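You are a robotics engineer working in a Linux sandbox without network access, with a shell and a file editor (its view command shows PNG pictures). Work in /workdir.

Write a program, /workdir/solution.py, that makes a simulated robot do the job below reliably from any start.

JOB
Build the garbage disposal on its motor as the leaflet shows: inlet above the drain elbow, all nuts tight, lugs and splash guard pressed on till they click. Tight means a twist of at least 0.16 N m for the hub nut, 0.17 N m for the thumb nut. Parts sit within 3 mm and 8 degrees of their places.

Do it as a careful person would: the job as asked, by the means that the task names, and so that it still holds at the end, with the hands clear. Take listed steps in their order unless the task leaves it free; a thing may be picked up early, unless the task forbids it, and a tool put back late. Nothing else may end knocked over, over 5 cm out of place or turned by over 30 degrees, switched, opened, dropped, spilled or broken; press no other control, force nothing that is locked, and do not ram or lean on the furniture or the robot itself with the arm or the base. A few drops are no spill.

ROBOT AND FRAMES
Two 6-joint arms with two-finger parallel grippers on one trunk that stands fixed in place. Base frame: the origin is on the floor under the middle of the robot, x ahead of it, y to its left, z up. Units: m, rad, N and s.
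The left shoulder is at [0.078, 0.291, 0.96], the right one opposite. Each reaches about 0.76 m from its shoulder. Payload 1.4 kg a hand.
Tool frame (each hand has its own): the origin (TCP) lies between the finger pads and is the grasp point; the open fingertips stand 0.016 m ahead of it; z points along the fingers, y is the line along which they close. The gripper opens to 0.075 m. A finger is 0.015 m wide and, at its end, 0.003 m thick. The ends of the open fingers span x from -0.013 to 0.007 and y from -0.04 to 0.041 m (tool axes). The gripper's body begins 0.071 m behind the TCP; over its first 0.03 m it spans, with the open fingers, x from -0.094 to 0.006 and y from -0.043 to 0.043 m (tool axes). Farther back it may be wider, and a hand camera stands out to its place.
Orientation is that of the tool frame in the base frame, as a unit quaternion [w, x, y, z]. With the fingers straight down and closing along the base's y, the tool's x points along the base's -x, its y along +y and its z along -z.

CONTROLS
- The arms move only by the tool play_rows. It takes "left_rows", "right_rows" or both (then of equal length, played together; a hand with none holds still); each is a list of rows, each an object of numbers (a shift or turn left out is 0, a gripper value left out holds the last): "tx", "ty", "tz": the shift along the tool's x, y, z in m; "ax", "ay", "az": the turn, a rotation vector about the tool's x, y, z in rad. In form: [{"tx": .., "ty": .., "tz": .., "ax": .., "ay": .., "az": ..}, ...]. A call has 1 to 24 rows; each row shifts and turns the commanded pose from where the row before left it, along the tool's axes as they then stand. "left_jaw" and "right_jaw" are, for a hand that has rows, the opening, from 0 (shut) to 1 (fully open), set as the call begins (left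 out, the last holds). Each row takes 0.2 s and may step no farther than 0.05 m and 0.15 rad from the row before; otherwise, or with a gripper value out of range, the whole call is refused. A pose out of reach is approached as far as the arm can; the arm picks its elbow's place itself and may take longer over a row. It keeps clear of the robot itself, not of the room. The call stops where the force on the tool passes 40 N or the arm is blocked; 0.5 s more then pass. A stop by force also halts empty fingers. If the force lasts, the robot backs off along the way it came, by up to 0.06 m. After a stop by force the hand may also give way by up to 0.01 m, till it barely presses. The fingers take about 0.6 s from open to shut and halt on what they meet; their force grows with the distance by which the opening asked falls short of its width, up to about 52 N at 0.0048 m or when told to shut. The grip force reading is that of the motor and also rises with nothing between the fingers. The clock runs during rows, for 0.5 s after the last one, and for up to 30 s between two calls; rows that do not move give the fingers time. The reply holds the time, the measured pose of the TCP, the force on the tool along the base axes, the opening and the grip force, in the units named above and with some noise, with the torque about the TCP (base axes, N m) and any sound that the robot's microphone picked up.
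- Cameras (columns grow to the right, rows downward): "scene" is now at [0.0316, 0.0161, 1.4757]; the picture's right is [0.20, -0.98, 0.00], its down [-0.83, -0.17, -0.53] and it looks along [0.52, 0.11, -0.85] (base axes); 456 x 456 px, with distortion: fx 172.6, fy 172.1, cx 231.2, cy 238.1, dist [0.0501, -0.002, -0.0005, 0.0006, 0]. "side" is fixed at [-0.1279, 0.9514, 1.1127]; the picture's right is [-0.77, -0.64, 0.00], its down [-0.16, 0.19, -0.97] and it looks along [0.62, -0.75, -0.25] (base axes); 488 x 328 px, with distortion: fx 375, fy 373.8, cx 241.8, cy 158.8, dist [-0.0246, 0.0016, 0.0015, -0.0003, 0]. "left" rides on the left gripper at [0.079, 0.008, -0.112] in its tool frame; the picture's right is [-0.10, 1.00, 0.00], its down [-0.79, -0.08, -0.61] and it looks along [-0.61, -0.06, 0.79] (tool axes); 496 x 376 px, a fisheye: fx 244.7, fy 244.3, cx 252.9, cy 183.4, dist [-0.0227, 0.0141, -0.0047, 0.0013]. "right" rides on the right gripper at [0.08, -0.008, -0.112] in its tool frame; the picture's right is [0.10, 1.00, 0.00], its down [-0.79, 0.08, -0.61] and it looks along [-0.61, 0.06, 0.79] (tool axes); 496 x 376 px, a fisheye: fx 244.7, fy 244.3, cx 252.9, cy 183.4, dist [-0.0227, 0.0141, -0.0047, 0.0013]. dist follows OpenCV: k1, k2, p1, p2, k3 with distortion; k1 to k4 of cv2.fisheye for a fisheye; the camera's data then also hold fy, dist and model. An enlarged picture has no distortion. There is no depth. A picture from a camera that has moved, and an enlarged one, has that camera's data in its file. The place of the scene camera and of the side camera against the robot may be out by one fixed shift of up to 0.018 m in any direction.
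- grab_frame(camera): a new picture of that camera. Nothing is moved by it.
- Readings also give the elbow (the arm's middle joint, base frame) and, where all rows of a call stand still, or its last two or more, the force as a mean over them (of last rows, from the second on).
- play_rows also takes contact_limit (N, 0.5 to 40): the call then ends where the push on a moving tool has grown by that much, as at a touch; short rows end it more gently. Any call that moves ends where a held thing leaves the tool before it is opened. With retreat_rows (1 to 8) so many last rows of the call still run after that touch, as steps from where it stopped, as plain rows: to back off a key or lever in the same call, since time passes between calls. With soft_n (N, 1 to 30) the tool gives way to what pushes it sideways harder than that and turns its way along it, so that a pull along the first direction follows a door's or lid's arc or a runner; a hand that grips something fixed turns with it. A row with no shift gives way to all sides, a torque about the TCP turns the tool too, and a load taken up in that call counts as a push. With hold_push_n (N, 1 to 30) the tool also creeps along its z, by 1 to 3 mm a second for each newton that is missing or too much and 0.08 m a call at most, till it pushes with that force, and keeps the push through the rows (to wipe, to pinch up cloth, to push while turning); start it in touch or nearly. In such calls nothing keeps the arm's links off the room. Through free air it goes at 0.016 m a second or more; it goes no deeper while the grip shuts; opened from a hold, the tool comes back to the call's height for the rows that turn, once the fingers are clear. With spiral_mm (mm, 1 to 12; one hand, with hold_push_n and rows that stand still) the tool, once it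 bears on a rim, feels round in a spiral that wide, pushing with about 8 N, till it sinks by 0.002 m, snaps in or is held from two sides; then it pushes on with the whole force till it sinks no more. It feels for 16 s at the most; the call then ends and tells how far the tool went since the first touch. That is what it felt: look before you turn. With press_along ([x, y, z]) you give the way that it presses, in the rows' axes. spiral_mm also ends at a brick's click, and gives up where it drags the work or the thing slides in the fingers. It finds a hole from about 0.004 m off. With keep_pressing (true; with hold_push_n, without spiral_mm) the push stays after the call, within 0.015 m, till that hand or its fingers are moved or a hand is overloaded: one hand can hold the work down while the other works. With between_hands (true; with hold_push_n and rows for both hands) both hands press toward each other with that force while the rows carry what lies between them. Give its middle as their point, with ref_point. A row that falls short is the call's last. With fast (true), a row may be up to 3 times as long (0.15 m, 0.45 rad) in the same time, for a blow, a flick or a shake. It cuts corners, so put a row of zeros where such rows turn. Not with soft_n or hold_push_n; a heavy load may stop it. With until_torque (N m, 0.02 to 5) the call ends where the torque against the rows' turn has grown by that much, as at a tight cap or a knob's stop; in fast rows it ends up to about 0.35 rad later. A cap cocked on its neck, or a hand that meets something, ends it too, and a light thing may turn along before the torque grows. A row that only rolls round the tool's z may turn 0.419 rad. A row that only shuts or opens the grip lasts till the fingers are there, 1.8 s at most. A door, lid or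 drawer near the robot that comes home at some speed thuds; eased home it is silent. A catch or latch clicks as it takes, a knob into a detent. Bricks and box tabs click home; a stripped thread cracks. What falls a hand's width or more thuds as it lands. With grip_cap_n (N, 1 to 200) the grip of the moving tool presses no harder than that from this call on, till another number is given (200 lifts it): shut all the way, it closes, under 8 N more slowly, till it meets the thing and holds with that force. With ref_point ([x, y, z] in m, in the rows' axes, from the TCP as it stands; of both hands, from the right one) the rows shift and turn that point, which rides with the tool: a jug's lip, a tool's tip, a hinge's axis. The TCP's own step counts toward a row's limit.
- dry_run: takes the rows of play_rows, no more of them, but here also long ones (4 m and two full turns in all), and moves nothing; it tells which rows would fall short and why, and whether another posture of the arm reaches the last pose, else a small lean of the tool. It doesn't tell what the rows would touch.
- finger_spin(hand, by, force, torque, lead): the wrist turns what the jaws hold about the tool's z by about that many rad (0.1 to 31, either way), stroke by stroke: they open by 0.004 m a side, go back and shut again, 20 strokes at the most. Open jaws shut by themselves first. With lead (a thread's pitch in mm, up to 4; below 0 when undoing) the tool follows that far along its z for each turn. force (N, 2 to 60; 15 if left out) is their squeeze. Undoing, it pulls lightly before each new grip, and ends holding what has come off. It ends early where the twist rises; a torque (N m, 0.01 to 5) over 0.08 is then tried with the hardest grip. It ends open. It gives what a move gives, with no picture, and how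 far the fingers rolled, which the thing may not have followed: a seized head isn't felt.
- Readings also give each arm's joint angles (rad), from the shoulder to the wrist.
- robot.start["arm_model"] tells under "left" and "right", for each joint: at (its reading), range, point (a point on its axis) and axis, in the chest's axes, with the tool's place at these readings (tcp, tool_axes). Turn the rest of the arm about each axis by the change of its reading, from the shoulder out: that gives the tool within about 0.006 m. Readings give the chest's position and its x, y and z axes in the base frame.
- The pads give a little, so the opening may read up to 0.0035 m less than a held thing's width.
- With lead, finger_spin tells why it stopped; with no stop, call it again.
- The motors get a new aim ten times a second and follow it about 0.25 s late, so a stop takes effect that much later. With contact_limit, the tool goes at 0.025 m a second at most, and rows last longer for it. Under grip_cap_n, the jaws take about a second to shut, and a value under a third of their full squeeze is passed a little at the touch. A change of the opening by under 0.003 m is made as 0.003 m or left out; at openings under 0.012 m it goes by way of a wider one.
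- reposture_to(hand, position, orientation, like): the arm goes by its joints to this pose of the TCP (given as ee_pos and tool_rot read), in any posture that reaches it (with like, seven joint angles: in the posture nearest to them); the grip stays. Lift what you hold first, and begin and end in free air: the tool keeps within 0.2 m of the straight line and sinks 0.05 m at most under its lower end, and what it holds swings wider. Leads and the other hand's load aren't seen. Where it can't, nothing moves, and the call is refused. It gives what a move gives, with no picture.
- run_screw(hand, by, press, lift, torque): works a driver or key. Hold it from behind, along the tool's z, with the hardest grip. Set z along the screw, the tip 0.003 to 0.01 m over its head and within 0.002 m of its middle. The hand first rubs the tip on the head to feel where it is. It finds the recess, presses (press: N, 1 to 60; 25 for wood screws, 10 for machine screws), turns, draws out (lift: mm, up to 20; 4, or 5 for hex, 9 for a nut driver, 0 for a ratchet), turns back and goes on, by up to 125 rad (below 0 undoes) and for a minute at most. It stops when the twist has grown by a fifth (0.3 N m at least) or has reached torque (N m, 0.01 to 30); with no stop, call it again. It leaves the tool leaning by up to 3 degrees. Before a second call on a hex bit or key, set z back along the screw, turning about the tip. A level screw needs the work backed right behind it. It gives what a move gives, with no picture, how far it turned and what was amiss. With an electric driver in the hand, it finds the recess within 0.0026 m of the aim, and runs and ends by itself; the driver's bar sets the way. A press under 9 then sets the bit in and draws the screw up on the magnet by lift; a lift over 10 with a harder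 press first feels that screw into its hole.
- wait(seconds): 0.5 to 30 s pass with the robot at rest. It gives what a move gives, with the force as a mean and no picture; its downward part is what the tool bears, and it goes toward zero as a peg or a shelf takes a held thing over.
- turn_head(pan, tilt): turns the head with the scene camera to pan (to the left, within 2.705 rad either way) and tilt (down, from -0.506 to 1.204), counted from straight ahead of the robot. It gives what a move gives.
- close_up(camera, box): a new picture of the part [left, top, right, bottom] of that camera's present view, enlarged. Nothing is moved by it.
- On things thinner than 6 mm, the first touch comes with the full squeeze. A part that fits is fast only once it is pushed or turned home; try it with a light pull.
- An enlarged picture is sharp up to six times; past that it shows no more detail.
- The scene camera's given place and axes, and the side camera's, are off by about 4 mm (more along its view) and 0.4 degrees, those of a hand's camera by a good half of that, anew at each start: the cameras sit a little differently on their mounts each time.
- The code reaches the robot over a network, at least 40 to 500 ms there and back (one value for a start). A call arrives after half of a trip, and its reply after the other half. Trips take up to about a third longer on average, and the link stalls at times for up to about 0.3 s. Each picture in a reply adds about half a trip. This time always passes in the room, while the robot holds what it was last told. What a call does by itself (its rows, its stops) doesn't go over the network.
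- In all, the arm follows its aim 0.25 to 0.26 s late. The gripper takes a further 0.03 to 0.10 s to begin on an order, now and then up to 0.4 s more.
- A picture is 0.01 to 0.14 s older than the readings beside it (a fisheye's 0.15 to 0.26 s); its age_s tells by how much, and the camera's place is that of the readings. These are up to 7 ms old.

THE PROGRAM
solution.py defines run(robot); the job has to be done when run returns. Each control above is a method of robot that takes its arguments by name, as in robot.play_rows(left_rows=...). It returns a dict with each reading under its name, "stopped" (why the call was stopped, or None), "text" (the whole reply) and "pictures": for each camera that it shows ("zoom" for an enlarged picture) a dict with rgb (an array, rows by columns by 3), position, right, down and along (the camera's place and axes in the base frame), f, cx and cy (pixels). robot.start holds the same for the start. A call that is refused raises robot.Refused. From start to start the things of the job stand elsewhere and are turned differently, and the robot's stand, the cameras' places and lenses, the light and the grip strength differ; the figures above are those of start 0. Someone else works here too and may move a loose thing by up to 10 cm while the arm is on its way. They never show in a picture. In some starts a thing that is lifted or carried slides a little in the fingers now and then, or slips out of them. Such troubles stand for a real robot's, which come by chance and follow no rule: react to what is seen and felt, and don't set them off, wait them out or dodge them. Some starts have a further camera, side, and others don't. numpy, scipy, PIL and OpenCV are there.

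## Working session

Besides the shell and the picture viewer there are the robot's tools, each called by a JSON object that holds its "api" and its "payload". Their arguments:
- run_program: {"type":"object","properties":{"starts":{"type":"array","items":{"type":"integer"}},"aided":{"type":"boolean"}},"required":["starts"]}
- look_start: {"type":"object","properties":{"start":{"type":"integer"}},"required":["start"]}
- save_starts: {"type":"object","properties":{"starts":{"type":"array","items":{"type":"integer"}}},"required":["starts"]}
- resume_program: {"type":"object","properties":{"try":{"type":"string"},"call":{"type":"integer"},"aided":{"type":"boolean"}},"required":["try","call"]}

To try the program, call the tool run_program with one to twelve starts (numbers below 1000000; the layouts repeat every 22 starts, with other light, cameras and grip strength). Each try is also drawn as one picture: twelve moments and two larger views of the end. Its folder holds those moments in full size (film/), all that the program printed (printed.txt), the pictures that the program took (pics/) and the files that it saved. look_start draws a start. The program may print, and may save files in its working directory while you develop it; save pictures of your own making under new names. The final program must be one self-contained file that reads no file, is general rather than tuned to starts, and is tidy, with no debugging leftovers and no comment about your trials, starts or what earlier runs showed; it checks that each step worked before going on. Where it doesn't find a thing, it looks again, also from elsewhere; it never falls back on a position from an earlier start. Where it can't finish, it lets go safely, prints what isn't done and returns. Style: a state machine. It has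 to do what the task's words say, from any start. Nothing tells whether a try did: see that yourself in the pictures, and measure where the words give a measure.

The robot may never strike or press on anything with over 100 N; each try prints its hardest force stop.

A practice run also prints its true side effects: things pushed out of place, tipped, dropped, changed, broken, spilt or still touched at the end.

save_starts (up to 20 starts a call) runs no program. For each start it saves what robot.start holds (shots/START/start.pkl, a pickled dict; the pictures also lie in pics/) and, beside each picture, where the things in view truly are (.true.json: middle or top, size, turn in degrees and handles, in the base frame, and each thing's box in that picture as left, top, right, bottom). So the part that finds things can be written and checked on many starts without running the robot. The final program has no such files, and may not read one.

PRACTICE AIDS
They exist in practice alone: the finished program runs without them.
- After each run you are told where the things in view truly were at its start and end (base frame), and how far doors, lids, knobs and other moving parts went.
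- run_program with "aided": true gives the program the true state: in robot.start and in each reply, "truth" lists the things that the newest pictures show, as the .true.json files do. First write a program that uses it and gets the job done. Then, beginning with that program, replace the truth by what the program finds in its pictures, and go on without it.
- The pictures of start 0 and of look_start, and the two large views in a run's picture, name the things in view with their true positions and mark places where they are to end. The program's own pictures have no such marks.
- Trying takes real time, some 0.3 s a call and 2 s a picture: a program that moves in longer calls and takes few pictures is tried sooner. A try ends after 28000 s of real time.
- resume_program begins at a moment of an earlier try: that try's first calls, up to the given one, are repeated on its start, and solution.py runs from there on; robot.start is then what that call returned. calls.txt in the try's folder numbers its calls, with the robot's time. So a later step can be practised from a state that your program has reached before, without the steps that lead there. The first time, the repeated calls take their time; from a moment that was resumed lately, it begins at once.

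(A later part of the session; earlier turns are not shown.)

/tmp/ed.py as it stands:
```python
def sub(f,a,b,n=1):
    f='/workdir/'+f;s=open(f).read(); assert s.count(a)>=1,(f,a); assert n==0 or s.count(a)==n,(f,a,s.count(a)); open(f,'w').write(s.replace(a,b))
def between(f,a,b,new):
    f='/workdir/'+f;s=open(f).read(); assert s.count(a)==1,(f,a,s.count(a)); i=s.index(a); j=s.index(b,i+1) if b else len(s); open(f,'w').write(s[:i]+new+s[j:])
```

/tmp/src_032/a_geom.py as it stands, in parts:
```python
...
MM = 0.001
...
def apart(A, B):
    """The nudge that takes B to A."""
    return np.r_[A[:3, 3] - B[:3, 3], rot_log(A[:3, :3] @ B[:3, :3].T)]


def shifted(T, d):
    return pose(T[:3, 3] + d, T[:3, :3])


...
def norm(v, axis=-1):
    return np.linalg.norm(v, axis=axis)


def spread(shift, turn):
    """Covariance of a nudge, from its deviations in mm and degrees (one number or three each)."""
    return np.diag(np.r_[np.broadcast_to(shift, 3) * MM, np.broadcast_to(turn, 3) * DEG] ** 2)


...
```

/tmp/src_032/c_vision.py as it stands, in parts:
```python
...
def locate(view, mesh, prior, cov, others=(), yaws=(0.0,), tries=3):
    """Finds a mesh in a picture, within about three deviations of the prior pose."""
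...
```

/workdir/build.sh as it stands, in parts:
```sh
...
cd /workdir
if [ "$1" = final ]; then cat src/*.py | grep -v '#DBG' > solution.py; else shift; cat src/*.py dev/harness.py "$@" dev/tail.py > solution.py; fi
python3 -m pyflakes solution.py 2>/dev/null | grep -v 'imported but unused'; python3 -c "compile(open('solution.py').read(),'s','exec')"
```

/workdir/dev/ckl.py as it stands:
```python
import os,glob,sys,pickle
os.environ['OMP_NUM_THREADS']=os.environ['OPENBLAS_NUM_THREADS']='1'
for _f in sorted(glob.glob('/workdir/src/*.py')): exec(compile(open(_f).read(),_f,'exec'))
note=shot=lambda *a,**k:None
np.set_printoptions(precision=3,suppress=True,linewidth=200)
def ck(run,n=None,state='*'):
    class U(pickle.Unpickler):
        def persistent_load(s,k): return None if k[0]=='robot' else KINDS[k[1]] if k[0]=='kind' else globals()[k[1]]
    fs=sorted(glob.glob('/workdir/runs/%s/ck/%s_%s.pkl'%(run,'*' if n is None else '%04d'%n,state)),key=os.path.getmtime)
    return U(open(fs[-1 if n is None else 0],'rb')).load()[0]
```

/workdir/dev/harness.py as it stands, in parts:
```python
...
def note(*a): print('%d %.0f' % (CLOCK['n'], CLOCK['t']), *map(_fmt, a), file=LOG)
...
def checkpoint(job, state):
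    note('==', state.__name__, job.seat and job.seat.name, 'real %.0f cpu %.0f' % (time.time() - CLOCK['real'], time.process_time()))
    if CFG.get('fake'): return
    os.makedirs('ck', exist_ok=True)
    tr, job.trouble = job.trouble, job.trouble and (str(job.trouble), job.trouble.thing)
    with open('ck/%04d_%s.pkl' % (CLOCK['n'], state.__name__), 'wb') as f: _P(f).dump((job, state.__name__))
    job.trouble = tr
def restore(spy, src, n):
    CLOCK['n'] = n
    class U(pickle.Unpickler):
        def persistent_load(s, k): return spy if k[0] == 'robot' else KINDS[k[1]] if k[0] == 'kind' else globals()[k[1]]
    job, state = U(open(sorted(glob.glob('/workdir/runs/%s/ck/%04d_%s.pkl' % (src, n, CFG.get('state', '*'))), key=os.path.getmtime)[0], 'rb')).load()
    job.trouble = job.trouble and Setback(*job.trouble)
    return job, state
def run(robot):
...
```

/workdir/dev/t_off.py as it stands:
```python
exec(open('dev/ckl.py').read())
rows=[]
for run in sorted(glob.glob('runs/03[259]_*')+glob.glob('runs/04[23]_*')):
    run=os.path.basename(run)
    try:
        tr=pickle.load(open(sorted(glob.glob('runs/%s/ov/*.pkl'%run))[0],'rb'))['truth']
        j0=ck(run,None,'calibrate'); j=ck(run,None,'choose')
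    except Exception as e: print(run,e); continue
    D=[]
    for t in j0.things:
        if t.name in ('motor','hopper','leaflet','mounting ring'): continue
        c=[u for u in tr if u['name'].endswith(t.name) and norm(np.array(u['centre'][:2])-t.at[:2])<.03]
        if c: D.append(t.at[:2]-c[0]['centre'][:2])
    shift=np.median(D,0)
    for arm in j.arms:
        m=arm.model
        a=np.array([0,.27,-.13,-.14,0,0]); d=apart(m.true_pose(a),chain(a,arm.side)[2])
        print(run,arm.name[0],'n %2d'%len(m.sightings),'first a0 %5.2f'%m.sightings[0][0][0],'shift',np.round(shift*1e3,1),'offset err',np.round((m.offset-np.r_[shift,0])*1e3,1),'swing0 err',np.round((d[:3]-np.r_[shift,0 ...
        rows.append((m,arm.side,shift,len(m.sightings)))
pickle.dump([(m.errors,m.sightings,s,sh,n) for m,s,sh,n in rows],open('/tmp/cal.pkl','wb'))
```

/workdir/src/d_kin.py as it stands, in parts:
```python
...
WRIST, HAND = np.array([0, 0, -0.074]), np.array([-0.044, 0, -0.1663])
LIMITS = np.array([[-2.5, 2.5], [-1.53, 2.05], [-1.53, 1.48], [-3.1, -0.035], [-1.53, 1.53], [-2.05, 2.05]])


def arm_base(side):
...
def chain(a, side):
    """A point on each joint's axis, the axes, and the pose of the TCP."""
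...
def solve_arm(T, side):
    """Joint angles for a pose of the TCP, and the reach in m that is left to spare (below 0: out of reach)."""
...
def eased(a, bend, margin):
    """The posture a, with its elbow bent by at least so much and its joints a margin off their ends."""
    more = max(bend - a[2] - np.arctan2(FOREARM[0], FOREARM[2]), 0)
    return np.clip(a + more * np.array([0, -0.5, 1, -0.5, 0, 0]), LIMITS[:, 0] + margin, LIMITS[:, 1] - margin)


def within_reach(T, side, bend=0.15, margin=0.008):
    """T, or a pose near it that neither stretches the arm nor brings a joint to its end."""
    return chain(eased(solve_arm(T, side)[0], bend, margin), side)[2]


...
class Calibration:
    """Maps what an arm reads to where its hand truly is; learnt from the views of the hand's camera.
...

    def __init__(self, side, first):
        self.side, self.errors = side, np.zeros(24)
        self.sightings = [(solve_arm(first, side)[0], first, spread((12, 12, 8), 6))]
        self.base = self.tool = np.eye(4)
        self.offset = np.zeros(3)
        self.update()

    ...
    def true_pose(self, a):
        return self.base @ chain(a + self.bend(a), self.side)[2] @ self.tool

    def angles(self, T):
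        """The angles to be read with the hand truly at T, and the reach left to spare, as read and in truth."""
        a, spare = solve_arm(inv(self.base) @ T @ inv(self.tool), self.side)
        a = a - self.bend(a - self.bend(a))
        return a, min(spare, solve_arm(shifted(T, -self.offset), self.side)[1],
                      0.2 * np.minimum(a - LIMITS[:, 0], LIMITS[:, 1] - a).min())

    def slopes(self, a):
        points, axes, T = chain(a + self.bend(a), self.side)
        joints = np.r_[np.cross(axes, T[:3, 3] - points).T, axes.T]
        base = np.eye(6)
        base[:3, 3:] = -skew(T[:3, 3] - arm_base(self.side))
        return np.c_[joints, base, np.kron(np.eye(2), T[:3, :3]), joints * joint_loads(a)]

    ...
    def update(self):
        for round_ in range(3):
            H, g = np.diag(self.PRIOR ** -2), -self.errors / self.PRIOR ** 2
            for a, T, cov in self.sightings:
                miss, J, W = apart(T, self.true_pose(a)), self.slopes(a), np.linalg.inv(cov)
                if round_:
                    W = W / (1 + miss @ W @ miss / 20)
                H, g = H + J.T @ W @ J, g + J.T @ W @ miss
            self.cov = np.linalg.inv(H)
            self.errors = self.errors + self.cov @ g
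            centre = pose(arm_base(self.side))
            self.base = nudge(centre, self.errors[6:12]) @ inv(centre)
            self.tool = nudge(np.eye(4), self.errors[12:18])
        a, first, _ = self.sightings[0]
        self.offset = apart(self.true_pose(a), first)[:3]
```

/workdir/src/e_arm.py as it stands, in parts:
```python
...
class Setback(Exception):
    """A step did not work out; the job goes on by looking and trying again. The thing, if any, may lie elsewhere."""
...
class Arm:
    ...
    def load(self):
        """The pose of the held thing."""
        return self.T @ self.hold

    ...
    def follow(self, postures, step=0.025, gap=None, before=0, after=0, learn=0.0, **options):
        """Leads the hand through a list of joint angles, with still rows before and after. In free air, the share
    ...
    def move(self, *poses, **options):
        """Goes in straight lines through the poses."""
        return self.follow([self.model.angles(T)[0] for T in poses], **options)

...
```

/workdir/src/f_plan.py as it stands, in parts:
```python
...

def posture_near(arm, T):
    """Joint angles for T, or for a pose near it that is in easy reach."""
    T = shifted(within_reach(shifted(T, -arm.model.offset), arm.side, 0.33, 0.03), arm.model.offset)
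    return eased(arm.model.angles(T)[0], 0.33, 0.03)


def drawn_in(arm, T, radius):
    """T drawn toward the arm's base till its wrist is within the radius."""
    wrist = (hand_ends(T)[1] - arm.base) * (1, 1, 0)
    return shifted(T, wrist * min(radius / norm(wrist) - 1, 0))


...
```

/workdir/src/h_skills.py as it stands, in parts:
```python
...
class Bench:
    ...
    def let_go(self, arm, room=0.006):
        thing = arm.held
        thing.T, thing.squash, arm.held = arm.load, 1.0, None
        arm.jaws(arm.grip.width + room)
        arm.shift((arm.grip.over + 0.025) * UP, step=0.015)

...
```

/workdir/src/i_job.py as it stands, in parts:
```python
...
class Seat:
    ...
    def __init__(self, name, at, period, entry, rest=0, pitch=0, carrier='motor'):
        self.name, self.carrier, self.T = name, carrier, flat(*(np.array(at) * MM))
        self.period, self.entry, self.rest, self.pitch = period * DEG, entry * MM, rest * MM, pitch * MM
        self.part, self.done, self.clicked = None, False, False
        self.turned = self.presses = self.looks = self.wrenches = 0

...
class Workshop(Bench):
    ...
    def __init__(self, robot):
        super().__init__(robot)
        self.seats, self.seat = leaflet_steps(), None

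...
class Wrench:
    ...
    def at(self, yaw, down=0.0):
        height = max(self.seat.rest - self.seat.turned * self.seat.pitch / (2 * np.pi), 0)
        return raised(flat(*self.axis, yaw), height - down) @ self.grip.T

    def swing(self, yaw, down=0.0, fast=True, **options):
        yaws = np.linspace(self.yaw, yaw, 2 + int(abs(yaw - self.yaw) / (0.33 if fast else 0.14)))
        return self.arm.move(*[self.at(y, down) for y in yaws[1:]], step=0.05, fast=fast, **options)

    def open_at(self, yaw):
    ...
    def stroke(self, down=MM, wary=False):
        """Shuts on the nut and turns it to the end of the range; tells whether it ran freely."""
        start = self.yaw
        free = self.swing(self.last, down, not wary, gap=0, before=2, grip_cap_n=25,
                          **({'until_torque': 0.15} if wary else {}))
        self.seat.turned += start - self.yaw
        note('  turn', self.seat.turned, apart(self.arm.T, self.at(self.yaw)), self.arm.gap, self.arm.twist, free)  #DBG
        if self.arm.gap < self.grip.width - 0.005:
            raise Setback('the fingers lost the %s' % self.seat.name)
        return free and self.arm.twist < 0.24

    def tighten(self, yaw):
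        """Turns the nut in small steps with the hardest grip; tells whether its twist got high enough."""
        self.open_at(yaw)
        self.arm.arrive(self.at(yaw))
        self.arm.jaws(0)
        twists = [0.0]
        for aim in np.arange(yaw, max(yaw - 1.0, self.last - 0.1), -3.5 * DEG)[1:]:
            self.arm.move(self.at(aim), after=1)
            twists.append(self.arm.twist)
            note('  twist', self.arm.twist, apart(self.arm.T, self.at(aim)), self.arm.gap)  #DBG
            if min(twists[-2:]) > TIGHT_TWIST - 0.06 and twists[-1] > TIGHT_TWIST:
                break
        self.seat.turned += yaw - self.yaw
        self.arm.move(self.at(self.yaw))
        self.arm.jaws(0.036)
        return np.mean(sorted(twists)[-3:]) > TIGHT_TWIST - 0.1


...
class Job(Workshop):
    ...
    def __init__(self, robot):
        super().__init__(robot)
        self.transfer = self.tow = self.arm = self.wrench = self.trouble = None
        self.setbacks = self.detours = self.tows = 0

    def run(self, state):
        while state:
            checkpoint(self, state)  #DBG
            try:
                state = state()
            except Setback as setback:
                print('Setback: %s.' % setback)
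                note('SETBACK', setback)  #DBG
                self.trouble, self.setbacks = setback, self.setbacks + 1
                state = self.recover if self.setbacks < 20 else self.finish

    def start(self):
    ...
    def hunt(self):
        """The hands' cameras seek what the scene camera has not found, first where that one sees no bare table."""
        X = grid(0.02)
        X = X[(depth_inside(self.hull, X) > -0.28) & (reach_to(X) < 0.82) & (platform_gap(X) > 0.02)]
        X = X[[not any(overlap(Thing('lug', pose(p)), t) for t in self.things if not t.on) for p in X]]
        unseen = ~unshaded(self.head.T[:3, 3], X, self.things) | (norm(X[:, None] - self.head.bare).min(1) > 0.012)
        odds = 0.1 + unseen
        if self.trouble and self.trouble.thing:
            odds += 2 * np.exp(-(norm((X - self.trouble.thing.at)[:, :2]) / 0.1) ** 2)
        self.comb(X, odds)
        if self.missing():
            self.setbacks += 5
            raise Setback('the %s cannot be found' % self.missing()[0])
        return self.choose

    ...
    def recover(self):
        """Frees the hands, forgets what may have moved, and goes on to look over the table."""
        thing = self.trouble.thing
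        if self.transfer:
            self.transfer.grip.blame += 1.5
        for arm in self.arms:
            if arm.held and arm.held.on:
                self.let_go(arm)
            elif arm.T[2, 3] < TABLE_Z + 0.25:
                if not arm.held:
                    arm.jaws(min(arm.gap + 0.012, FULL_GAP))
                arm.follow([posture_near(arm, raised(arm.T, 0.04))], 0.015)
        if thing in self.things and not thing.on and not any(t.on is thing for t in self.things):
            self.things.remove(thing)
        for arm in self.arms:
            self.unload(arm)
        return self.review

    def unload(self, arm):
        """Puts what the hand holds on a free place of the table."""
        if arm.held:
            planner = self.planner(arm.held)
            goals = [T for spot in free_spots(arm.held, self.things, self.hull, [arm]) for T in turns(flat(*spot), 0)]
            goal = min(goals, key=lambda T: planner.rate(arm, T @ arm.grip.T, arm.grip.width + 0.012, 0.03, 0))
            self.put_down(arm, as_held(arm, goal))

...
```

```bash
cd /workdir; sed -i 's/        m=arm.model$/        m=arm.model; m.update()/' dev/t_off.py; python3 dev/t_off.py
```

```text
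032_start1 l n 30 first a0 -0.47 shift [-13.9   0.5] offset err [1.5 0.2 1.3] swing0 err [1.1 2.  1.6] rot [ 1.5 -0.9  0.4]
032_start1 r n 13 first a0 -0.52 shift [-13.9   0.5] offset err [-0.5 -1.5  1.8] swing0 err [-0.5 -0.2  2.1] rot [ 0.9 -1.   4.9]
032_start14 l n 28 first a0 -0.05 shift [ 2.2 -5.4] offset err [-0.  -2.1  2.1] swing0 err [ 0.1 -0.1  1.7] rot [-1.6 -2.3 -2.3]
032_start14 r n  4 first a0 -0.00 shift [ 2.2 -5.4] offset err [ 2.9 -0.2  1. ] swing0 err [ 3.  -0.3  1.5] rot [ 1.3 -0.4 -0.1]
032_start15 l n 32 first a0  0.47 shift [-9.   9.5] offset err [-4.2  4.5  1.1] swing0 err [-1.1 -0.2  1. ] rot [ 0.9 -3.   0.8]
032_start15 r n  6 first a0 -0.00 shift [-9.   9.5] offset err [ 5.3  2.2 -0.8] swing0 err [ 4.3  2.3 -1.2] rot [ 1.4 -1.4 -0.1]
032_start3 l n 12 first a0  0.52 shift [-6.2 -0.9] offset err [-1.7  9.1  1.7] swing0 err [0.4 1.3 1.7] rot [-0.3 -4.2  2. ]
032_start3 r n  7 first a0  0.43 shift [-6.2 -0.9] offset err [-4.5  2.   2.3] swing0 err [-3.4  4.3  3.6] rot [ 2.   0.8 -3.3]
035_start24 l n 26 first a0  0.04 shift [ 5.3 -4.7] offset err [-1.1  1.7  2. ] swing0 err [-0.8  2.5  2.5] rot [-1.5  4.4 -1.2]
035_start24 r n  4 first a0  0.00 shift [ 5.3 -4.7] offset err [-5.2  0.8  3.8] swing0 err [-6.3  1.2  3.1] rot [-1.3  0.1  3.7]
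035_start28 l n 32 first a0  0.73 shift [0.3 6.5] offset err [-2.2  8.6  1.1] swing0 err [0.8 0.2 1.2] rot [ 0.3 -4.   1.2]
035_start28 r n  7 first a0  0.00 shift [0.3 6.5] offset err [-1.3 -0.5  1.4] swing0 err [-1.9 -0.2  1.8] rot [-0.6 -2.9 -1.7]
035_start3 l n 21 first a0  0.52 shift [-6.9  1.6] offset err [0.3 9.7 2.5] swing0 err [2.  1.3 2.1] rot [-0.2 -4.1  2. ]
035_start3 r n  9 first a0  0.43 shift [-6.9  1.6] offset err [-2.4  0.5  1.6] swing0 err [-1.3  2.1  2. ] rot [ 2.5  1.  -3.1]
035_start39 list index out of range
039_start25 l n 19 first a0  0.00 shift [-13.4   9.1] offset err [ 0.1 -0.4  1.4] swing0 err [ 0.3 -0.3  1.7] rot [-0.  -4.2  2.3]
039_start25 r n 16 first a0  0.48 shift [-13.4   9.1] offset err [-1.8 -1.   1.1] swing0 err [-0.2  2.1  1.5] rot [ 2.6  1.  -2.8]
039_start29 l n 21 first a0 -0.42 shift [ 1.1 -1.4] offset err [ 0.4 -6.3  1.8] swing0 err [-0.4  0.6  1.8] rot [ 1.8 -3.7 -0.3]
039_start29 r n 24 first a0  0.00 shift [ 1.1 -1.4] offset err [ 3.5 -0.7  1.9] swing0 err [ 3.8 -1.3  2. ] rot [-2.1 -1.1  2.4]
039_start33 l n 27 first a0 -0.00 shift [-9.3  1. ] offset err [-0.   0.2  2.4] swing0 err [0.2 0.3 1.7] rot [0.5 2.1 2.6]
039_start33 r n  5 first a0 -0.00 shift [-9.3  1. ] offset err [-2.4 -4.7  5. ] swing0 err [-2.6 -2.5  4.9] rot [ 0.7 -2.  -1.7]
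039_start61 l n 10 first a0 -0.00 shift [ 4.6 -3.5] offset err [-1.1 -0.2 -0.5] swing0 err [-1.   0.5 -0.1] rot [-1.8  0.6 -1.7]
039_start61 r n 30 first a0 -0.48 shift [ 4.6 -3.5] offset err [2.6 0.1 1.1] swing0 err [1.1 0.7 1.6] rot [ 1.2  0.2 -5. ]
042_start42 l n 22 first a0  0.57 shift [1.  1.4] offset err [-2.5 -9.3  1. ] swing0 err [-1.9 -1.3  2. ] rot [0.8 2.9 2. ]
042_start42 r n 13 first a0  0.70 shift [1.  1.4] offset err [ 2.9 -7.2  1. ] swing0 err [ 0.8 -0.9  2.1] rot [-0.3  2.3  2.6]
042_start43 l n  6 first a0  0.00 shift [-2.   3.4] offset err [-0.2  2.8  1.4] swing0 err [-0.3  2.6  1.3] rot [1.7 2.1 1.1]
042_start43 r n 29 first a0  0.01 shift [-2.   3.4] offset err [-1.7 -1.6  0.7] swing0 err [-1.3 -0.3  1.4] rot [-1.4  4.2 -1.9]
042_start46 l n 32 first a0  0.30 shift [8.3 1.8] offset err [ 0.1 -4.1  0.4] swing0 err [-1.4  2.   2.1] rot [-2.   4.1 -1.4]
042_start46 r n  6 first a0 -0.00 shift [8.3 1.8] offset err [ 2.6 -1.4  2.7] swing0 err [ 3.2 -1.8  3. ] rot [-1.2 -0.   3.6]
042_start50 l n 32 first a0 -0.19 shift [-1.1  5.4] offset err [-0.8 -3.1  1.2] swing0 err [-0.8 -0.3  1.5] rot [-0.1 -3.3  1.5]
042_start50 r n  7 first a0  0.73 shift [-1.1  5.4] offset err [-2.8  6.7  1.1] swing0 err [-0.3 -0.2  2.3] rot [-0.6 -2.9 -1.4]
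043_start27 l n 25 first a0 -0.40 shift [ 9.4 -5.3] offset err [ 0.1 -2.1  1.1] swing0 err [1.3 1.7 1.3] rot [ 1.1 -3.1  1.7]
043_start27 r n 14 first a0  0.00 shift [ 9.4 -5.3] offset err [-2.3 -0.1  1.7] swing0 err [-2.2 -0.4  1.5] rot [-1.1  2.6  1. ]
043_start38 l n  8 first a0 -0.71 shift [-3.7  1.8] offset err [-0.   5.3  1.6] swing0 err [0.9 1.8 2.2] rot [-1.4  1.3  1.3]
043_start38 r n 32 first a0 -0.60 shift [-3.7  1.8] offset err [-1.1  4.8  1. ] swing0 err [-1.4  1.2  1.7] rot [-0.1  1.  -3.4]
043_start40 l n  5 first a0 -0.00 shift [-11.9  -5. ] offset err [-0.1  2.8  0.6] swing0 err [-0.   3.   0.2] rot [-0.6  0.7  0.6]
043_start40 r n 21 first a0 -0.86 shift [-11.9  -5. ] offset err [10.3 20.  -0.1] swing0 err [-0.7 -1.   2.7] rot [ 1.   6.6 -0.7]
043_start41 l n 32 first a0 -0.49 shift [-10.6   1.5] offset err [1.6 3.4 1.8] swing0 err [1.3 0.9 2.7] rot [0.3 1.5 1.3]
043_start41 r n 10 first a0  0.69 shift [-10.6   1.5] offset err [-2.4  3.2  2.3] swing0 err [-0.3 -0.7  2.8] rot [ 1.3 -1.1 -0.6]
```

```bash
cd /workdir; python3 - <<'E'
exec(open('dev/ckl.py').read())
j=ck('043_start40',572,'run_down'); arm=j.wrench.arm; m=arm.model
H=np.array([0,.27,-.13,-.14,0,0]); off=apart(m.true_pose(H),chain(H,-1)[2])[:3]; print(off*1e3)
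for a in ([-.12,.9,-.92,-.294,0,0],[-.12,.797,-.72,-.227,0,0],[-.12,.645,-.421,-.178,0,0],[-.126,.888,-.906,-.291,.23,1.27],[.546,.887,-.903,-.267,.239,1.241],[.555,.89,-.901,-.279,-.295,-1.307],[.265,.848,-.85,-.388,-.351,-1.026],[.268,.884,-.873,-.333,-.347,-1.032],[.271,.946,-1.136,-.339,-.359,-1.075]):
    a=np.array(a); T=m.true_pose(a)
    print(a,[ (np.round(solve_arm(shifted(T,-o),-1)[0][2:4],3).tolist(), round(solve_arm(shifted(T,-o),-1)[1]*1e3,1)) for o in (off,off*(1,1,0),np.array([-.0119,-.005,0]))])
E
grep -n "offset\|model.sightings\|Calibration(" src/*.py dev/fake.py | cut -c1-170
```

```text
[-12.615  -5.997   2.727]
[-0.12   0.9   -0.92  -0.294  0.     0.   ] [([-1.331, 0.0], np.float64(-10.7)), ([-1.331, 0.005], np.float64(-11.8)), ([-1.331, 0.005], np.float64(-11.3))]
[-0.12   0.797 -0.72  -0.227  0.     0.   ] [([-1.141, 0.07], np.float64(-20.9)), ([-1.196, 0.103], np.float64(-27.6)), ([-1.169, 0.089], np.float64(-24.8))]
[-0.12   0.645 -0.421 -0.178  0.     0.   ] [([-0.635, 0.008], np.float64(-8.7)), ([-0.649, 0.02], np.float64(-11.1)), ([-0.643, 0.018], np.float64(-10.6))]
[-0.126  0.888 -0.906 -0.291  0.23   1.27 ] [([-1.331, 0.01], np.float64(-9.6)), ([-1.331, 0.015], np.float64(-10.8)), ([-1.331, 0.016], np.float64(-10.3))]
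[ 0.546  0.887 -0.903 -0.267  0.239  1.241] [([-1.331, 0.048], np.float64(-16.6)), ([-1.331, 0.053], np.float64(-17.6)), ([-1.331, 0.054], np.float64(-17.8))]
[ 0.555  0.89  -0.901 -0.279 -0.295 -1.307] [([-1.331, 0.025], np.float64(-11.9)), ([-1.331, 0.029], np.float64(-12.9)), ([-1.331, 0.03], np.float64(-13.0))]
[ 0.265  0.848 -0.85  -0.388 -0.351 -1.026] [([-1.331, -0.059], np.float64(-5.8)), ([-1.331, -0.054], np.float64(-7.0)), ([-1.331, -0.054], np.float64(-6.1))]
[ 0.268  0.884 -0.873 -0.333 -0.347 -1.032] [([-1.331, -0.016], np.float64(-7.6)), ([-1.331, -0.011], np.float64(-8.7)), ([-1.331, -0.011], np.float64(-7.8))]
[ 0.271  0.946 -1.136 -0.339 -0.359 -1.075] [([-1.331, -0.155], np.float64(-17.5)), ([-1.331, -0.151], np.float64(-18.8)), ([-1.331, -0.151], np.float64(-17.9))]
src/c_vision.py:174:    offset = np.where(peak, 0.5 * (left - right) / np.minimum(left - 2 * mid + right, -1e-9), 0)
src/c_vision.py:176:    return peak * ratio / (1 + ratio), t[5:-5] + offset * step
src/c_vision.py:180:    """Each point's likely edge offset near its shift, and the trust in it."""
src/d_kin.py:67:    The errors are: joint offsets, a nudge of the base, a nudge of the tool, and the give of the joints under load."""
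src/d_kin.py:77:        self.offset = np.zeros(3)
src/d_kin.py:90:        return a, min(spare, solve_arm(shifted(T, -self.offset), self.side)[1],
src/d_kin.py:123:        self.offset = apart(self.true_pose(a), first)[:3]
src/e_arm.py:30:        self.model = Calibration(self.side, self.read)
src/f_plan.py:90:    T = shifted(within_reach(shifted(T, -arm.model.offset), arm.side, 0.33, 0.03), arm.model.offset)
```

```bash
cd /workdir; cat /tmp/ed.py; sed -n 130,345p src/h_skills.py; grep -n "Calibration\|model\b" dev/fake.py | head -20
```

```text
def sub(f,a,b,n=1):
    f='/workdir/'+f;s=open(f).read(); assert s.count(a)>=1,(f,a); assert n==0 or s.count(a)==n,(f,a,s.count(a)); open(f,'w').write(s.replace(a,b))
def between(f,a,b,new):
    f='/workdir/'+f;s=open(f).read(); assert s.count(a)==1,(f,a,s.count(a)); i=s.index(a); j=s.index(b,i+1) if b else len(s); open(f,'w').write(s[:i]+new+s[j:])
        self.outline_table()

    def is_gone(self, view, thing, hiding):
        """Whether the view shows a thing's place clearly, and the thing is not there."""
        mesh, others = thing.kind.mesh, [t.solid for t in self.others(thing)] + hiding
        fit = locate(view, mesh, thing.T, spread((2, 2, 0.5), (0.2, 0.2, 3)), others)
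        note('still there', thing.name, fit.score, fit.points)  #DBG
        return (fit.score < 0.45 and fit.points > 0.7 * len(outline(view, mesh, thing.T)[0])
                and table_around(view, thing, self.head.table, others) is not None)

    def comb(self, X, odds):
        """Seeks the missing things with the hands' cameras, first on the likeliest of the table's points."""
        obstacles = Obstacles(self.things)
        posts = [(arm, T, in_sight(T @ arm.mount, X) & unshaded((T @ arm.mount)[:3, 3], X, self.things))
                 for arm in self.arms if arm.trusted and not arm.held for T in lookouts(arm, obstacles, self.fence)]
        for _ in range(14 if posts else 0):
            weight = odds * np.exp(np.minimum(depth_inside(self.hull, X), 0) / 0.06)
            arm, T, seen = max(posts, key=lambda post: weight[post[2]].sum())
            most = weight[seen].sum()
            if not self.missing() or most < 0.5:
                break
            self.reach(arm, T, FULL_GAP)
            arm.find_self(self.things)
            while self.missing() and weight[seen].sum() > 0.15 * most:
                near = norm(X[seen, None] - X) < 0.1
                middle = X[seen][np.argmax(near @ (weight * seen))]
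                region = seen & (norm(X - middle) < 0.1)
                view = arm.close_view(middle, 0.17)
                table = table_colour(view, X[norm(X - middle) < 0.17])
                self.things += search(view, self.missing(), X[region], self.things, table, arm.own_solids(), 0.03)
                note('comb', arm.name, middle, weight[region].sum(), self.missing()); shot(view, [t.solid for t in self.things], 'comb')  #DBG
                weight, odds = weight * ~region, odds * ~region
            self.outline_table()

    def find_motor(self):
        """Measures the motor's place anew with the scene camera."""
        self.stow(*self.arms)
        motor, mesh = self.motor, self.assembly()
        view = self.head.close_view(apply(motor.T, mesh.middle), 0.22)
        for shift, turn in ((10, 20), (40, 60)):
            fit = locate(view, mesh, motor.T, spread((shift, shift, 0.5), (0.2, 0.2, 7)), self.bulk(),
                         np.arange(-turn, turn + 1, 10) * DEG)
            note('motor', fit.score, fit.points, apart(fit.T, motor.T)); shot(view, [(mesh, fit.T)], 'motor')  #DBG
            if fit.score > 0.55:
                motor.T = level(fit.T, TABLE_Z)
                return
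        raise Setback('the motor does not show', motor)

    def assembly(self, left_out=None):
        """The motor with what can be seen of the fitted parts, as one mesh in the motor's frame."""
        parts = [t for t in self.others(left_out) if t.on]
        if any(t.name == 'hopper' for t in parts):
            parts = [t for t in parts if t.name not in ('seal', 'turntable', 'lug', 'hub nut', 'grind ring')]
        return joined([(t.kind.mesh, inv(self.motor.T) @ t.T) for t in [self.motor, *parts]])

    # ---- seeing with the hand

    def sight(self, arm, thing):
        """The pose of a thing as this hand's camera sees it."""
        kind = thing.kind
        view = arm.close_view(apply(thing.T, kind.mesh.middle), kind.mesh.radius + 0.012)
        cov = carried(arm.model.doubt(arm.angles), arm.T[:3, 3], thing.at) + spread((3, 3, 0), (0, 0, 4))
        yaws = all_yaws(kind) - kind.period / 2 if 0 < kind.period < 1.1 else (0,)
        others = arm.own_solids() + [t.solid for t in self.others(thing) if norm((t.at - thing.at)[:2]) < 0.2]
        fit = locate(view, kind.mesh, thing.T, cov, others, yaws)
        if fit.score < 0.6 and kind.period > 1.1:
            turned_fit = locate(view, kind.mesh, thing.T, cov, others, np.array([-24, -12, 12, 24]) * DEG)
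            fit = turned_fit if turned_fit.score > fit.score + 0.05 else fit
        note('sight', thing.name, fit.score, fit.points, apart(fit.T, thing.T)); shot(view, [(kind.mesh, fit.T)], 'sight ' + thing.name, others)  #DBG
        if fit.score < 0.42:
            raise Setback('the %s is not where it was' % thing.name, thing)
        if thing.name in PIPES:
            return face(view, thing, fit.T, others)
        turn = yaw_of(inv(thing.T) @ fit.T)
        return fit.T @ flat(0, 0, 0, wrap(turn, kind.period or 1e-9) - turn)

    def look_for_pipe(self, thing):
        """Looks at the motor or the hopper from a new place, where its pipe should show in the likely headings."""
        pipe, obstacles = PIPES[thing.name].quads[::5, 0], Obstacles(self.things)
        poses = [thing.T @ flat(0, 0, 0, k * 120 * DEG) for k in np.argsort(-thing.headings)]

        def worth(post):
            eye = post[1] @ post[0].mount
            shares = [showing(eye, apply(T, pipe), [(thing.kind.mesh, T)]) for T in poses]
            novelty = min([0.15, *(norm(eye[:3, 3] - earlier) for earlier in thing.eyes)])
            return np.dot(shares, (2, 2, 1)) + 8 * novelty - 2 * norm(eye[:3, 3] - thing.at)

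        posts = [(arm, T) for arm in self.arms if arm.trusted for T in lookouts(arm, obstacles, self.fence)
                 if in_sight(T @ arm.mount, thing.at + 0.05 * UP)]
        arm, T = max(posts, key=worth) if posts else (self.arms[0], self.arms[0].T)
        thing.eyes.append((T @ arm.mount)[:3, 3])
        if posts:
            self.reach(arm, T, FULL_GAP)
            arm.find_self(self.things)
            self.sight(arm, thing)

    def measure_hold(self, arm):
        """Measures how the thing sits in the fingers; tells how far that is from what was thought."""
        mesh, load, T = arm.held.mesh, arm.load, arm.T
        view = arm.close_view(apply(load, mesh.middle), mesh.radius + 0.01)
        others = arm.own_solids() + [t.solid for t in self.others(arm.held) if t.name in PIPES]
        if len(outline(view, mesh, load, others)[0]) < 0.5 * len(outline(view, mesh, load, arm.own_solids())[0]):
            note('hold hidden')  #DBG
            return 0.0
        axes = np.kron(np.eye(2), T[:3, :3])
        covs = [carried(axes @ spread((shift, 0.4, shift), (turn / 2, turn, turn)) @ axes.T,
                        apply(T, (0, 0, 0.01)), load[:3, 3]) for shift, turn in ((2, 3), (5, 8))]
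        if arm.held.name == 'seal':
            scores = {}
            for arm.held.squash in np.unique(np.minimum((arm.gap + np.arange(0.4, 3, 0.4) * MM) / arm.grip.width, 1)):
                scores[arm.held.squash] = locate(view, arm.held.mesh, load, covs[1], others).score
            arm.held.squash = max(scores, key=scores.get)
            mesh = arm.held.mesh
        fits = []
        for cov in covs:
            fits.append(locate(view, mesh, load, cov, others))
            if fits[-1].score > 0.6:
                break
        fit = fits[0] if fits[0].score > fits[-1].score - 0.05 else fits[-1]
        note('hold', arm.held.name, arm.held.squash, fit.score, fit.points, len(fits), axes.T @ apart(fit.T, load)); shot(view, [(mesh, fit.T)], 'hold ' + arm.held.name, others)  #DBG
        if fit.score < (0.33 if fit is fits[0] else 0.45):
            raise Setback('the %s does not show in the fingers' % arm.held.name)
        if arm.held.kind.period == 0:
            fit.T = fit.T @ flat(0, 0, 0, yaw_of(inv(fit.T) @ load))
        arm.hold = inv(T) @ fit.T
        return norm(apart(fit.T, load)[:2])

    # ---- taking and leaving

    def hover(self, arm, thing, grip):
        """Brings the open hand over a thing for the grip; gives the thing's pose as the hand sees it."""
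        self.reach(arm, raised(thing.T @ grip.T, grip.over + 0.025), max(grip.width + 0.014, 0.036))
        arm.find_self(self.things)
        thought = thing.T
        seen = self.sight(arm, thing)
        off = apart(seen, thought)
        if arm.spare(seen @ grip.T) < -MM or norm(off[:2]) > 0.02 or abs(off[5]) > 0.6:
            thing.T = level(seen, thing.T[2, 3])
            raise Setback('the %s is not as handy as it seemed' % thing.name)
        return seen

    def descend(self, arm, grip, seen, opening):
        """Lowers the hand to the grip on a thing that it has seen at a pose."""
        T = seen @ grip.T
        free = arm.arrive(raised(T, grip.over + 0.005), gap=opening)
        if free:
            arm.settle(T, 0.5)
            miss = apart(arm.T, T)[:3]
            note('at grasp', apart(arm.T, T))  #DBG
            free = norm(miss) < 10 * MM and (norm(miss) < 3 * MM and miss[2] < 1.8 * MM or arm.arrive(T, 2))
        if not free:
            arm.restart()
            raise Setback('something is in the way of the %s hand' % arm.name)

    def grasp(self, arm, thing, grip):
        """Shuts the fingers on a thing; gives its pose in the tool frame."""
        seen = self.hover(arm, thing, grip)
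        self.descend(arm, grip, seen, grip.width + 0.014)
        arm.jaws(0, grip.squeeze)
        note('gap', arm.gap, apart(arm.T, seen @ grip.T))  #DBG
        if not max(grip.width - 0.007, 0.0015) < arm.gap < grip.width + 0.004:
            raise Setback('the fingers missed the %s' % thing.name, thing)
        hold = inv(arm.T) @ seen
        hold[1, 3] = inv(grip.T)[1, 3]
        return hold

    def pick(self, arm, thing, grip):
        hold = self.grasp(arm, thing, grip)
        if thing.name == 'seal':
            hold = hold @ flat(0, 0, 0, bearing(inv(hold)[:3, 1]) - np.pi / 2)
        arm.held, arm.hold, arm.grip = thing, hold, grip
        arm.shift((0.035 if thing.at[2] < TABLE_Z + 0.02 else 0.05) * UP, step=0.012)
        self.measure_hold(arm)

    def let_go(self, arm, room=0.006):
        thing = arm.held
        thing.T, thing.squash, arm.held = arm.load, 1.0, None
        arm.jaws(arm.grip.width + room)
        arm.shift((arm.grip.over + 0.025) * UP, step=0.015)

    def put_down(self, arm, goal):
        thing = arm.held
        self.travel(arm, raised(goal, 0.03) @ inv(arm.hold))
        arm.find_self(self.things)
        with contextlib.suppress(Setback):
            self.measure_hold(arm)
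        arm.arrive(raised(goal, 0.008) @ inv(arm.hold))
        arm.jiggle(raised(goal, 0.008) @ inv(arm.hold), raised(goal, -0.006) @ inv(arm.hold))
        self.let_go(arm, 0.012)
        thing.T = level(thing.T, TABLE_Z)
        thing.T = level(self.sight(arm, thing), TABLE_Z)

    def draw(self, tow):
        """Draws a thing over the table by an ear, which is lifted a little so that the thing slides lightly.
        The pull is raised or eased, leg by leg, as the hand lags behind its aim or runs ahead of it."""
        arm, thing = tow.arm, tow.thing
        lift, pull = (15.0, 6.0) if thing.name == 'motor' else (1.0, 1.0)
        hold = self.grasp(arm, thing, tow.grip)
        poses = [T @ inv(tow.path[0]) @ arm.T for T in tow.path]
        way = poses[-1][:3, 3] - poses[0][:3, 3]
        way /= norm(way)
        for leg in [poses[:1]] + [poses[n:n + 2] for n in range(1, len(poses), 2)] + 4 * [poses[-1:]]:
            forces = [up * UP + pull * way for up in np.linspace(lift, 0, 16)]
            force = next((force for force in forces if arm.give(leg[-1], force) < MOST_GIVE), forces[-1])
            arm.follow([arm.pushing(T, force) for T in leg], 0.011, after=1)
            lag = (leg[-1][:3, 3] - arm.T[:3, 3]) @ way
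            note('  leg', pull, force[2], arm.give(leg[-1], force), apart(arm.T, leg[-1]), arm.force / 1e3)  #DBG
            if leg[-1] is poses[-1] and lag < 0.008:
                break
            pull = np.clip(pull + 130 * lag, 0, 20)
        thing.T = level(arm.T @ hold, TABLE_Z)
        note('drawn', apart(thing.T, tow.path[-1]), arm.force / 1e3)  #DBG
        arm.move(thing.T @ inv(hold), step=0.012, after=1)
        arm.jaws(tow.grip.width + 0.014)
        arm.shift((tow.grip.over + 0.025) * UP, step=0.015)
        thing.T = level(self.sight(arm, thing), TABLE_Z)
```

```bash
cd /workdir; python3 - <<'E'
exec(open('/tmp/ed.py').read())
sub('src/d_kin.py','''[-1.53, 1.53], [-2.05, 2.05]])
''','''[-1.53, 1.53], [-2.05, 2.05]])
STRAIGHT_AHEAD = np.array([0, 0.27, -0.13, -0.14, 0, 0])
''')
sub('src/d_kin.py','''    The errors are: joint offsets, a nudge of the base, a nudge of the tool, and the give of the joints under load."""
''','''    The errors are: joint offsets, a nudge of the base, a nudge of the tool, and the give of the joints under load.
    What is left of them with the hand straight ahead is taken as the offset of the whole arm against the table."""
''')
sub('src/d_kin.py','''    def __init__(self, side, first):
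        self.side, self.errors = side, np.zeros(24)
        self.sightings = [(solve_arm(first, side)[0], first, spread((12, 12, 8), 6))]
''','''    def __init__(self, side):
        self.side, self.errors = side, np.zeros(24)
        self.sightings = [(STRAIGHT_AHEAD, chain(STRAIGHT_AHEAD, side)[2], spread((12, 12, 8), 6))]
''')
sub('src/d_kin.py','''        a, first, _ = self.sightings[0]
        self.offset = apart(self.true_pose(a), first)[:3]
''','''        self.offset = apart(self.true_pose(STRAIGHT_AHEAD), chain(STRAIGHT_AHEAD, self.side)[2])[:3]
''')
sub('src/d_kin.py','''    def slopes(self, a):''','''    def angles_near(self, T, bend=0.33, margin=0.03):
        """The angles for T, or for a pose near it that keeps the elbow bent and the joints off their ends."""
        T = shifted(within_reach(shifted(T, -self.offset), self.side, bend, margin), self.offset)
        return eased(self.angles(T)[0], bend, margin)

    def slopes(self, a):''')
sub('src/e_arm.py','Calibration(self.side, self.read)','Calibration(self.side)')
sub('src/e_arm.py','return self.follow([self.model.angles(T)[0] for T in poses], **options)','return self.follow([self.model.angles_near(T, 0.2, 0.008) for T in poses], **options)')
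between('src/f_plan.py','def posture_near(arm, T):','def drawn_in','')
import re
for f in ('src/f_plan.py','src/i_job.py'):
    s=open(f).read(); s=s.replace('posture_near(arm, ','arm.model.angles_near('); open(f,'w').write(s)
sub('src/i_job.py','''        return self.arm.move(*[self.at(y, down) for y in yaws[1:]], step=0.05, fast=fast, **options)
''','''        free = self.arm.move(*[self.at(y, down) for y in yaws[1:]], step=0.05, fast=fast, **options)
        self.check()
        return free

    def check(self, shut=False):
        if norm(apart(self.arm.T, self.at(self.yaw))[:3]) > 0.013:
            raise Setback('the hand strays from the %s' % self.seat.name)
        if shut and self.arm.gap < self.grip.width - 0.005:
            raise Setback('the fingers lost the %s' % self.seat.name)
''')
sub('src/i_job.py','''        if self.arm.gap < self.grip.width - 0.005:
            raise Setback('the fingers lost the %s' % self.seat.name)
        return free and''','''        self.check(shut=True)
        return free and''')
sub('src/i_job.py','''            twists.append(self.arm.twist)
''','''            self.check(shut=True)
            twists.append(self.arm.twist)
''')
sub('src/i_job.py','''            except Setback as setback:
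                print('Setback: %s.' % setback)
                note('SETBACK', setback)  #DBG
                self.trouble, self.setbacks = setback, self.setbacks + 1
                state = self.recover if self.setbacks < 20 else self.finish
''','''            except self.faults as fault:
                print('Setback: %s.' % fault)
                note('SETBACK', fault); isinstance(fault, Setback) or note('CRASH', traceback.format_exc()[-700:])  #DBG
                self.lost, self.setbacks = getattr(fault, 'thing', None), self.setbacks + 1
                state = self.recover if self.setbacks < 20 else self.finish
''')
sub('src/i_job.py','''        self.transfer = self.tow = self.arm = self.wrench = self.trouble = None
''','''        self.faults = (Setback, robot.Refused, ValueError, IndexError, cv2.error)
        self.transfer = self.tow = self.arm = self.wrench = self.lost = None
''')
sub('src/i_job.py','''        if self.trouble and self.trouble.thing:
            odds += 2 * np.exp(-(norm((X - self.trouble.thing.at)[:, :2]) / 0.1) ** 2)''','''        if self.lost:
            odds += 2 * np.exp(-(norm((X - self.lost.at)[:, :2]) / 0.1) ** 2)''')
sub('src/i_job.py','thing = self.trouble.thing','thing = self.lost')
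sub('src/i_job.py','''            with contextlib.suppress(Setback):
                self.let_go(arm) if arm.held and arm.held.on else self.unload(arm)
            with contextlib.suppress(Setback):''','''            with contextlib.suppress(*self.faults):
                self.let_go(arm) if arm.held and arm.held.on else self.unload(arm)
            with contextlib.suppress(*self.faults):''')
sub('src/h_skills.py','''            for arm.held.squash in np.unique(np.minimum((arm.gap + np.arange(0.4, 3, 0.4) * MM) / arm.grip.width, 1)):
                scores[arm.held.squash] = locate(view, arm.held.mesh, load, covs[1], others).score
''','''            for squash in np.unique(np.minimum((arm.gap + np.arange(0.4, 3, 0.4) * MM) / arm.grip.width, 1)):
                arm.held.squash = squash
                scores[squash] = locate(view, arm.held.mesh, load, covs[1], others).score
''')
sub('dev/harness.py','''    tr, job.trouble = job.trouble, job.trouble and (str(job.trouble), job.trouble.thing)
''','''    tr, job.faults = job.faults, None
''')
sub('dev/harness.py','    job.trouble = tr\n','    job.faults = tr\n')
sub('dev/harness.py','    job.trouble = job.trouble and Setback(*job.trouble)\n','    job.faults = (Setback, spy.Refused, ValueError, IndexError, cv2.error); job.lost = getattr(job, "lost", None)\n')
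E
grep -n "trouble\|posture_near" src/*.py dev/fake.py dev/harness.py; cat dev/fake.py | head -80
```

```text
# dry run of solution.py against a crude kinematic stand-in: checks the planning over the layouts
import runpy,pickle,json,os,sys,glob,time
os.environ['OMP_NUM_THREADS']=os.environ['OPENBLAS_NUM_THREADS']='1'
import numpy as np
def one(s):
    os.makedirs(f'/tmp/fk/{s}',exist_ok=True);os.chdir(f'/tmp/fk/{s}')
    G=runpy.run_path('/workdir/solution.py');G=G['run'].__globals__;G['CFG'].clear();G['CFG']['fake']=1
    st=pickle.load(open(f'/workdir/shots/{s}/start.pkl','rb'));th={}
    for f in sorted(glob.glob(f'/workdir/shots/{s}/pics/*.true.json')):
        for t in json.load(open(f))['things']: th[(t['name'],tuple(t['centre']))]=t
    Rot=G['Rotation'];Thing=G['Thing'];S={'w':0,'job':None}
    class R:
        class Refused(Exception): pass
        def __init__(s): s.start=st;s.r=dict(st);s.r['stopped']=None
        def play_rows(s,**k):
            for h in('left','right'):
                if h+'_rows' not in k: continue
                w,x,y,z=s.r[h+'_tool_rot'];M=Rot.from_quat([x,y,z,w]).as_matrix();p=np.array(s.r[h+'_ee_pos'])
                assert 1<=len(k[h+'_rows'])<=24
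                for row in k[h+'_rows']:
                    t=np.array([row.get(c,0) for c in('tx','ty','tz')]);a=np.array([row.get(c,0) for c in('ax','ay','az')])
                    assert np.linalg.norm(t)<=.05*(3 if k.get('fast') else 1) and (np.linalg.norm(a)<=.15*(3 if k.get('fast') else 1)),row
                    p=p+M@t;M=M@Rot.from_rotvec(a).as_matrix();s.r['t']+=.2
                q=Rot.from_matrix(M).as_quat();s.r[h+'_tool_rot']=[q[3],*q[:3]];s.r[h+'_ee_pos']=list(p)
                if h+'_jaw' in k: s.r[h+'_finger_gap']=k[h+'_jaw']*.075 or S['w']
                j=S['job'];s.r[h+'_ft_torque']=[0,0,.5 if j and j.seat and j.seat.turned>37 else 0];s.r['heard']='snap' if k.get(h+'_jaw') is None and S.get('push') else None
            s.r['t']+=.7;return dict(s.r)
        def grab_frame(s,camera): s.r['t']+=.4;return dict(text='',pictures={camera:st['pictures'][camera]})
        def close_up(s,camera,box): s.r['t']+=.4;return dict(text='',pictures={'zoom':st['pictures'][camera]})
    G['locate']=G['refine']=lambda v,m,T,*a,**k:G['Fit'](T,G['spread'](.3,.1),.8,300)
    def face(v,t,T,o): t.headings=t.headings+[40,0,0];return T
    G['face']=face
    B=G['Bench'];_g=B.grasp;_p=G['Workshop'].push
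    def grasp(b,arm,thing,grip): S['w']=grip.width-.001;return _g(b,arm,thing,grip)
    def push(b,arm,T): arm.clicked=b.seat.name!='lug' or arm.give(T,-26*G['UP'],False)<.097 or not arm.held;G['note']('most','%s%.0f'%(b.seat.name[0]+'h'*bool(arm.held),20*.097/arm.give(T,-20*G['UP'],False)))
    _sp=G['Workshop'].see_part
    def see_part(b,arm,part): return G['flat'](0,0,0,G['yaw_of'](_sp(b,arm,part)))
    G['Workshop'].see_part=see_part
    def survey(b):
        S['job']=b;b.stow(*b.arms)
        if b.hull is None:
            for t in th.values():
                k=G['tkind'](t)
                if k in G['COUNTS']: b.things.append(Thing(k,G['tpose'](t)))
            L=json.load(open('/workdir/dev/leaf.json')).get(str(s))
            if L: b.things.append(Thing('leaflet',G['flat'](*L)))
            for n in b.missing():
                print(s,'not in truth:',n);b.outline_table();t=Thing(n,np.eye(4));t.T=G['flat'](*G['free_spots'](t,b.things,b.hull,b.arms)[0]);b.things.append(t)
            S['first']=[Thing(t.name,t.T) for t in b.things]
        b.outline_table()
    B.grasp,B.survey,G['Workshop'].push=grasp,survey,push
    G['print']=lambda *a,**k: print(*a,**k) if k else None
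    t0=time.time();G['run'](R())
    L=open('log.txt').read().splitlines();g=lambda k:[l.split(' ',2)[2] for l in L if l.split(' ')[2:3]==[k] ]
    out=f"{s}: t={G['CLOCK']['t']:.0f} cpu={time.time()-t0:.0f} "+' | '.join([x for x in g('tow') if 'None' not in x or '[]' not in x][-1:]+['aside %d'%sum('== move_aside' in l for l in L),'pulls %d'%sum('== pull' in l for l in L),'wr '+' '.join(x.split()[1][0]+x.split()[-1] for x in g('wrench')),' '.join(x[5:] for x in g('most')),'lift '+' '.join(l.split()[4] for l in [l for l in L if ' leg ' in l][:1]),'rev %d'%sum('== revisit' in l for l in L)]+list(dict.fromkeys([x[5:] for x in g('plan') if 'True' not in x or float(x.split()[-2])>4.5]+g('SETBACK')))+[x[:20] for x in g('END')]).replace(' 740.0','').replace(' l0.0','').replace('.0 ',' ')
    if any('CRASH' in l for l in L): out+='\n'+'\n'.join(L[-8:])
    j=S['job'];pickle.dump(([(t.name,t.T) for t in S['first']],[(t.name,t.T) for t in j.things],j.hull),open('first.pkl','wb'))
    if j.seat:
        for t in j.named(j.seat.name):
            if t.loose:
                P=j.planner(t);goals=G['turns'](G['raised'](j.place,j.seat.rest),j.seat.period)
                out+='\n     '+t.name+' '+' '.join('%s take %.1f r%.3f place %.1f r%.3f;'%(a.name,min(P.taking(a,t.T,g) for g in t.kind.grips),np.hypot(*(t.at-a.base)[:2]),min(P.rate(a,T@g.T,g.width+.006,j.seat.entry+.015-j.seat.rest,.008) for g in t.kind.grips for T in goals),np.hypot(*(j.place[:3,3]-a.base)[:2])) for a in j.arms)
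    return out
if __name__=='__main__':
    import multiprocessing as mp
    ss=range(22) if sys.argv[1]=='all' else [int(x) for x in sys.argv[1].split(',')]
    with mp.Pool(2,maxtasksperchild=1) as P:
        for o in P.imap(one,ss): print(o,flush=True)
```

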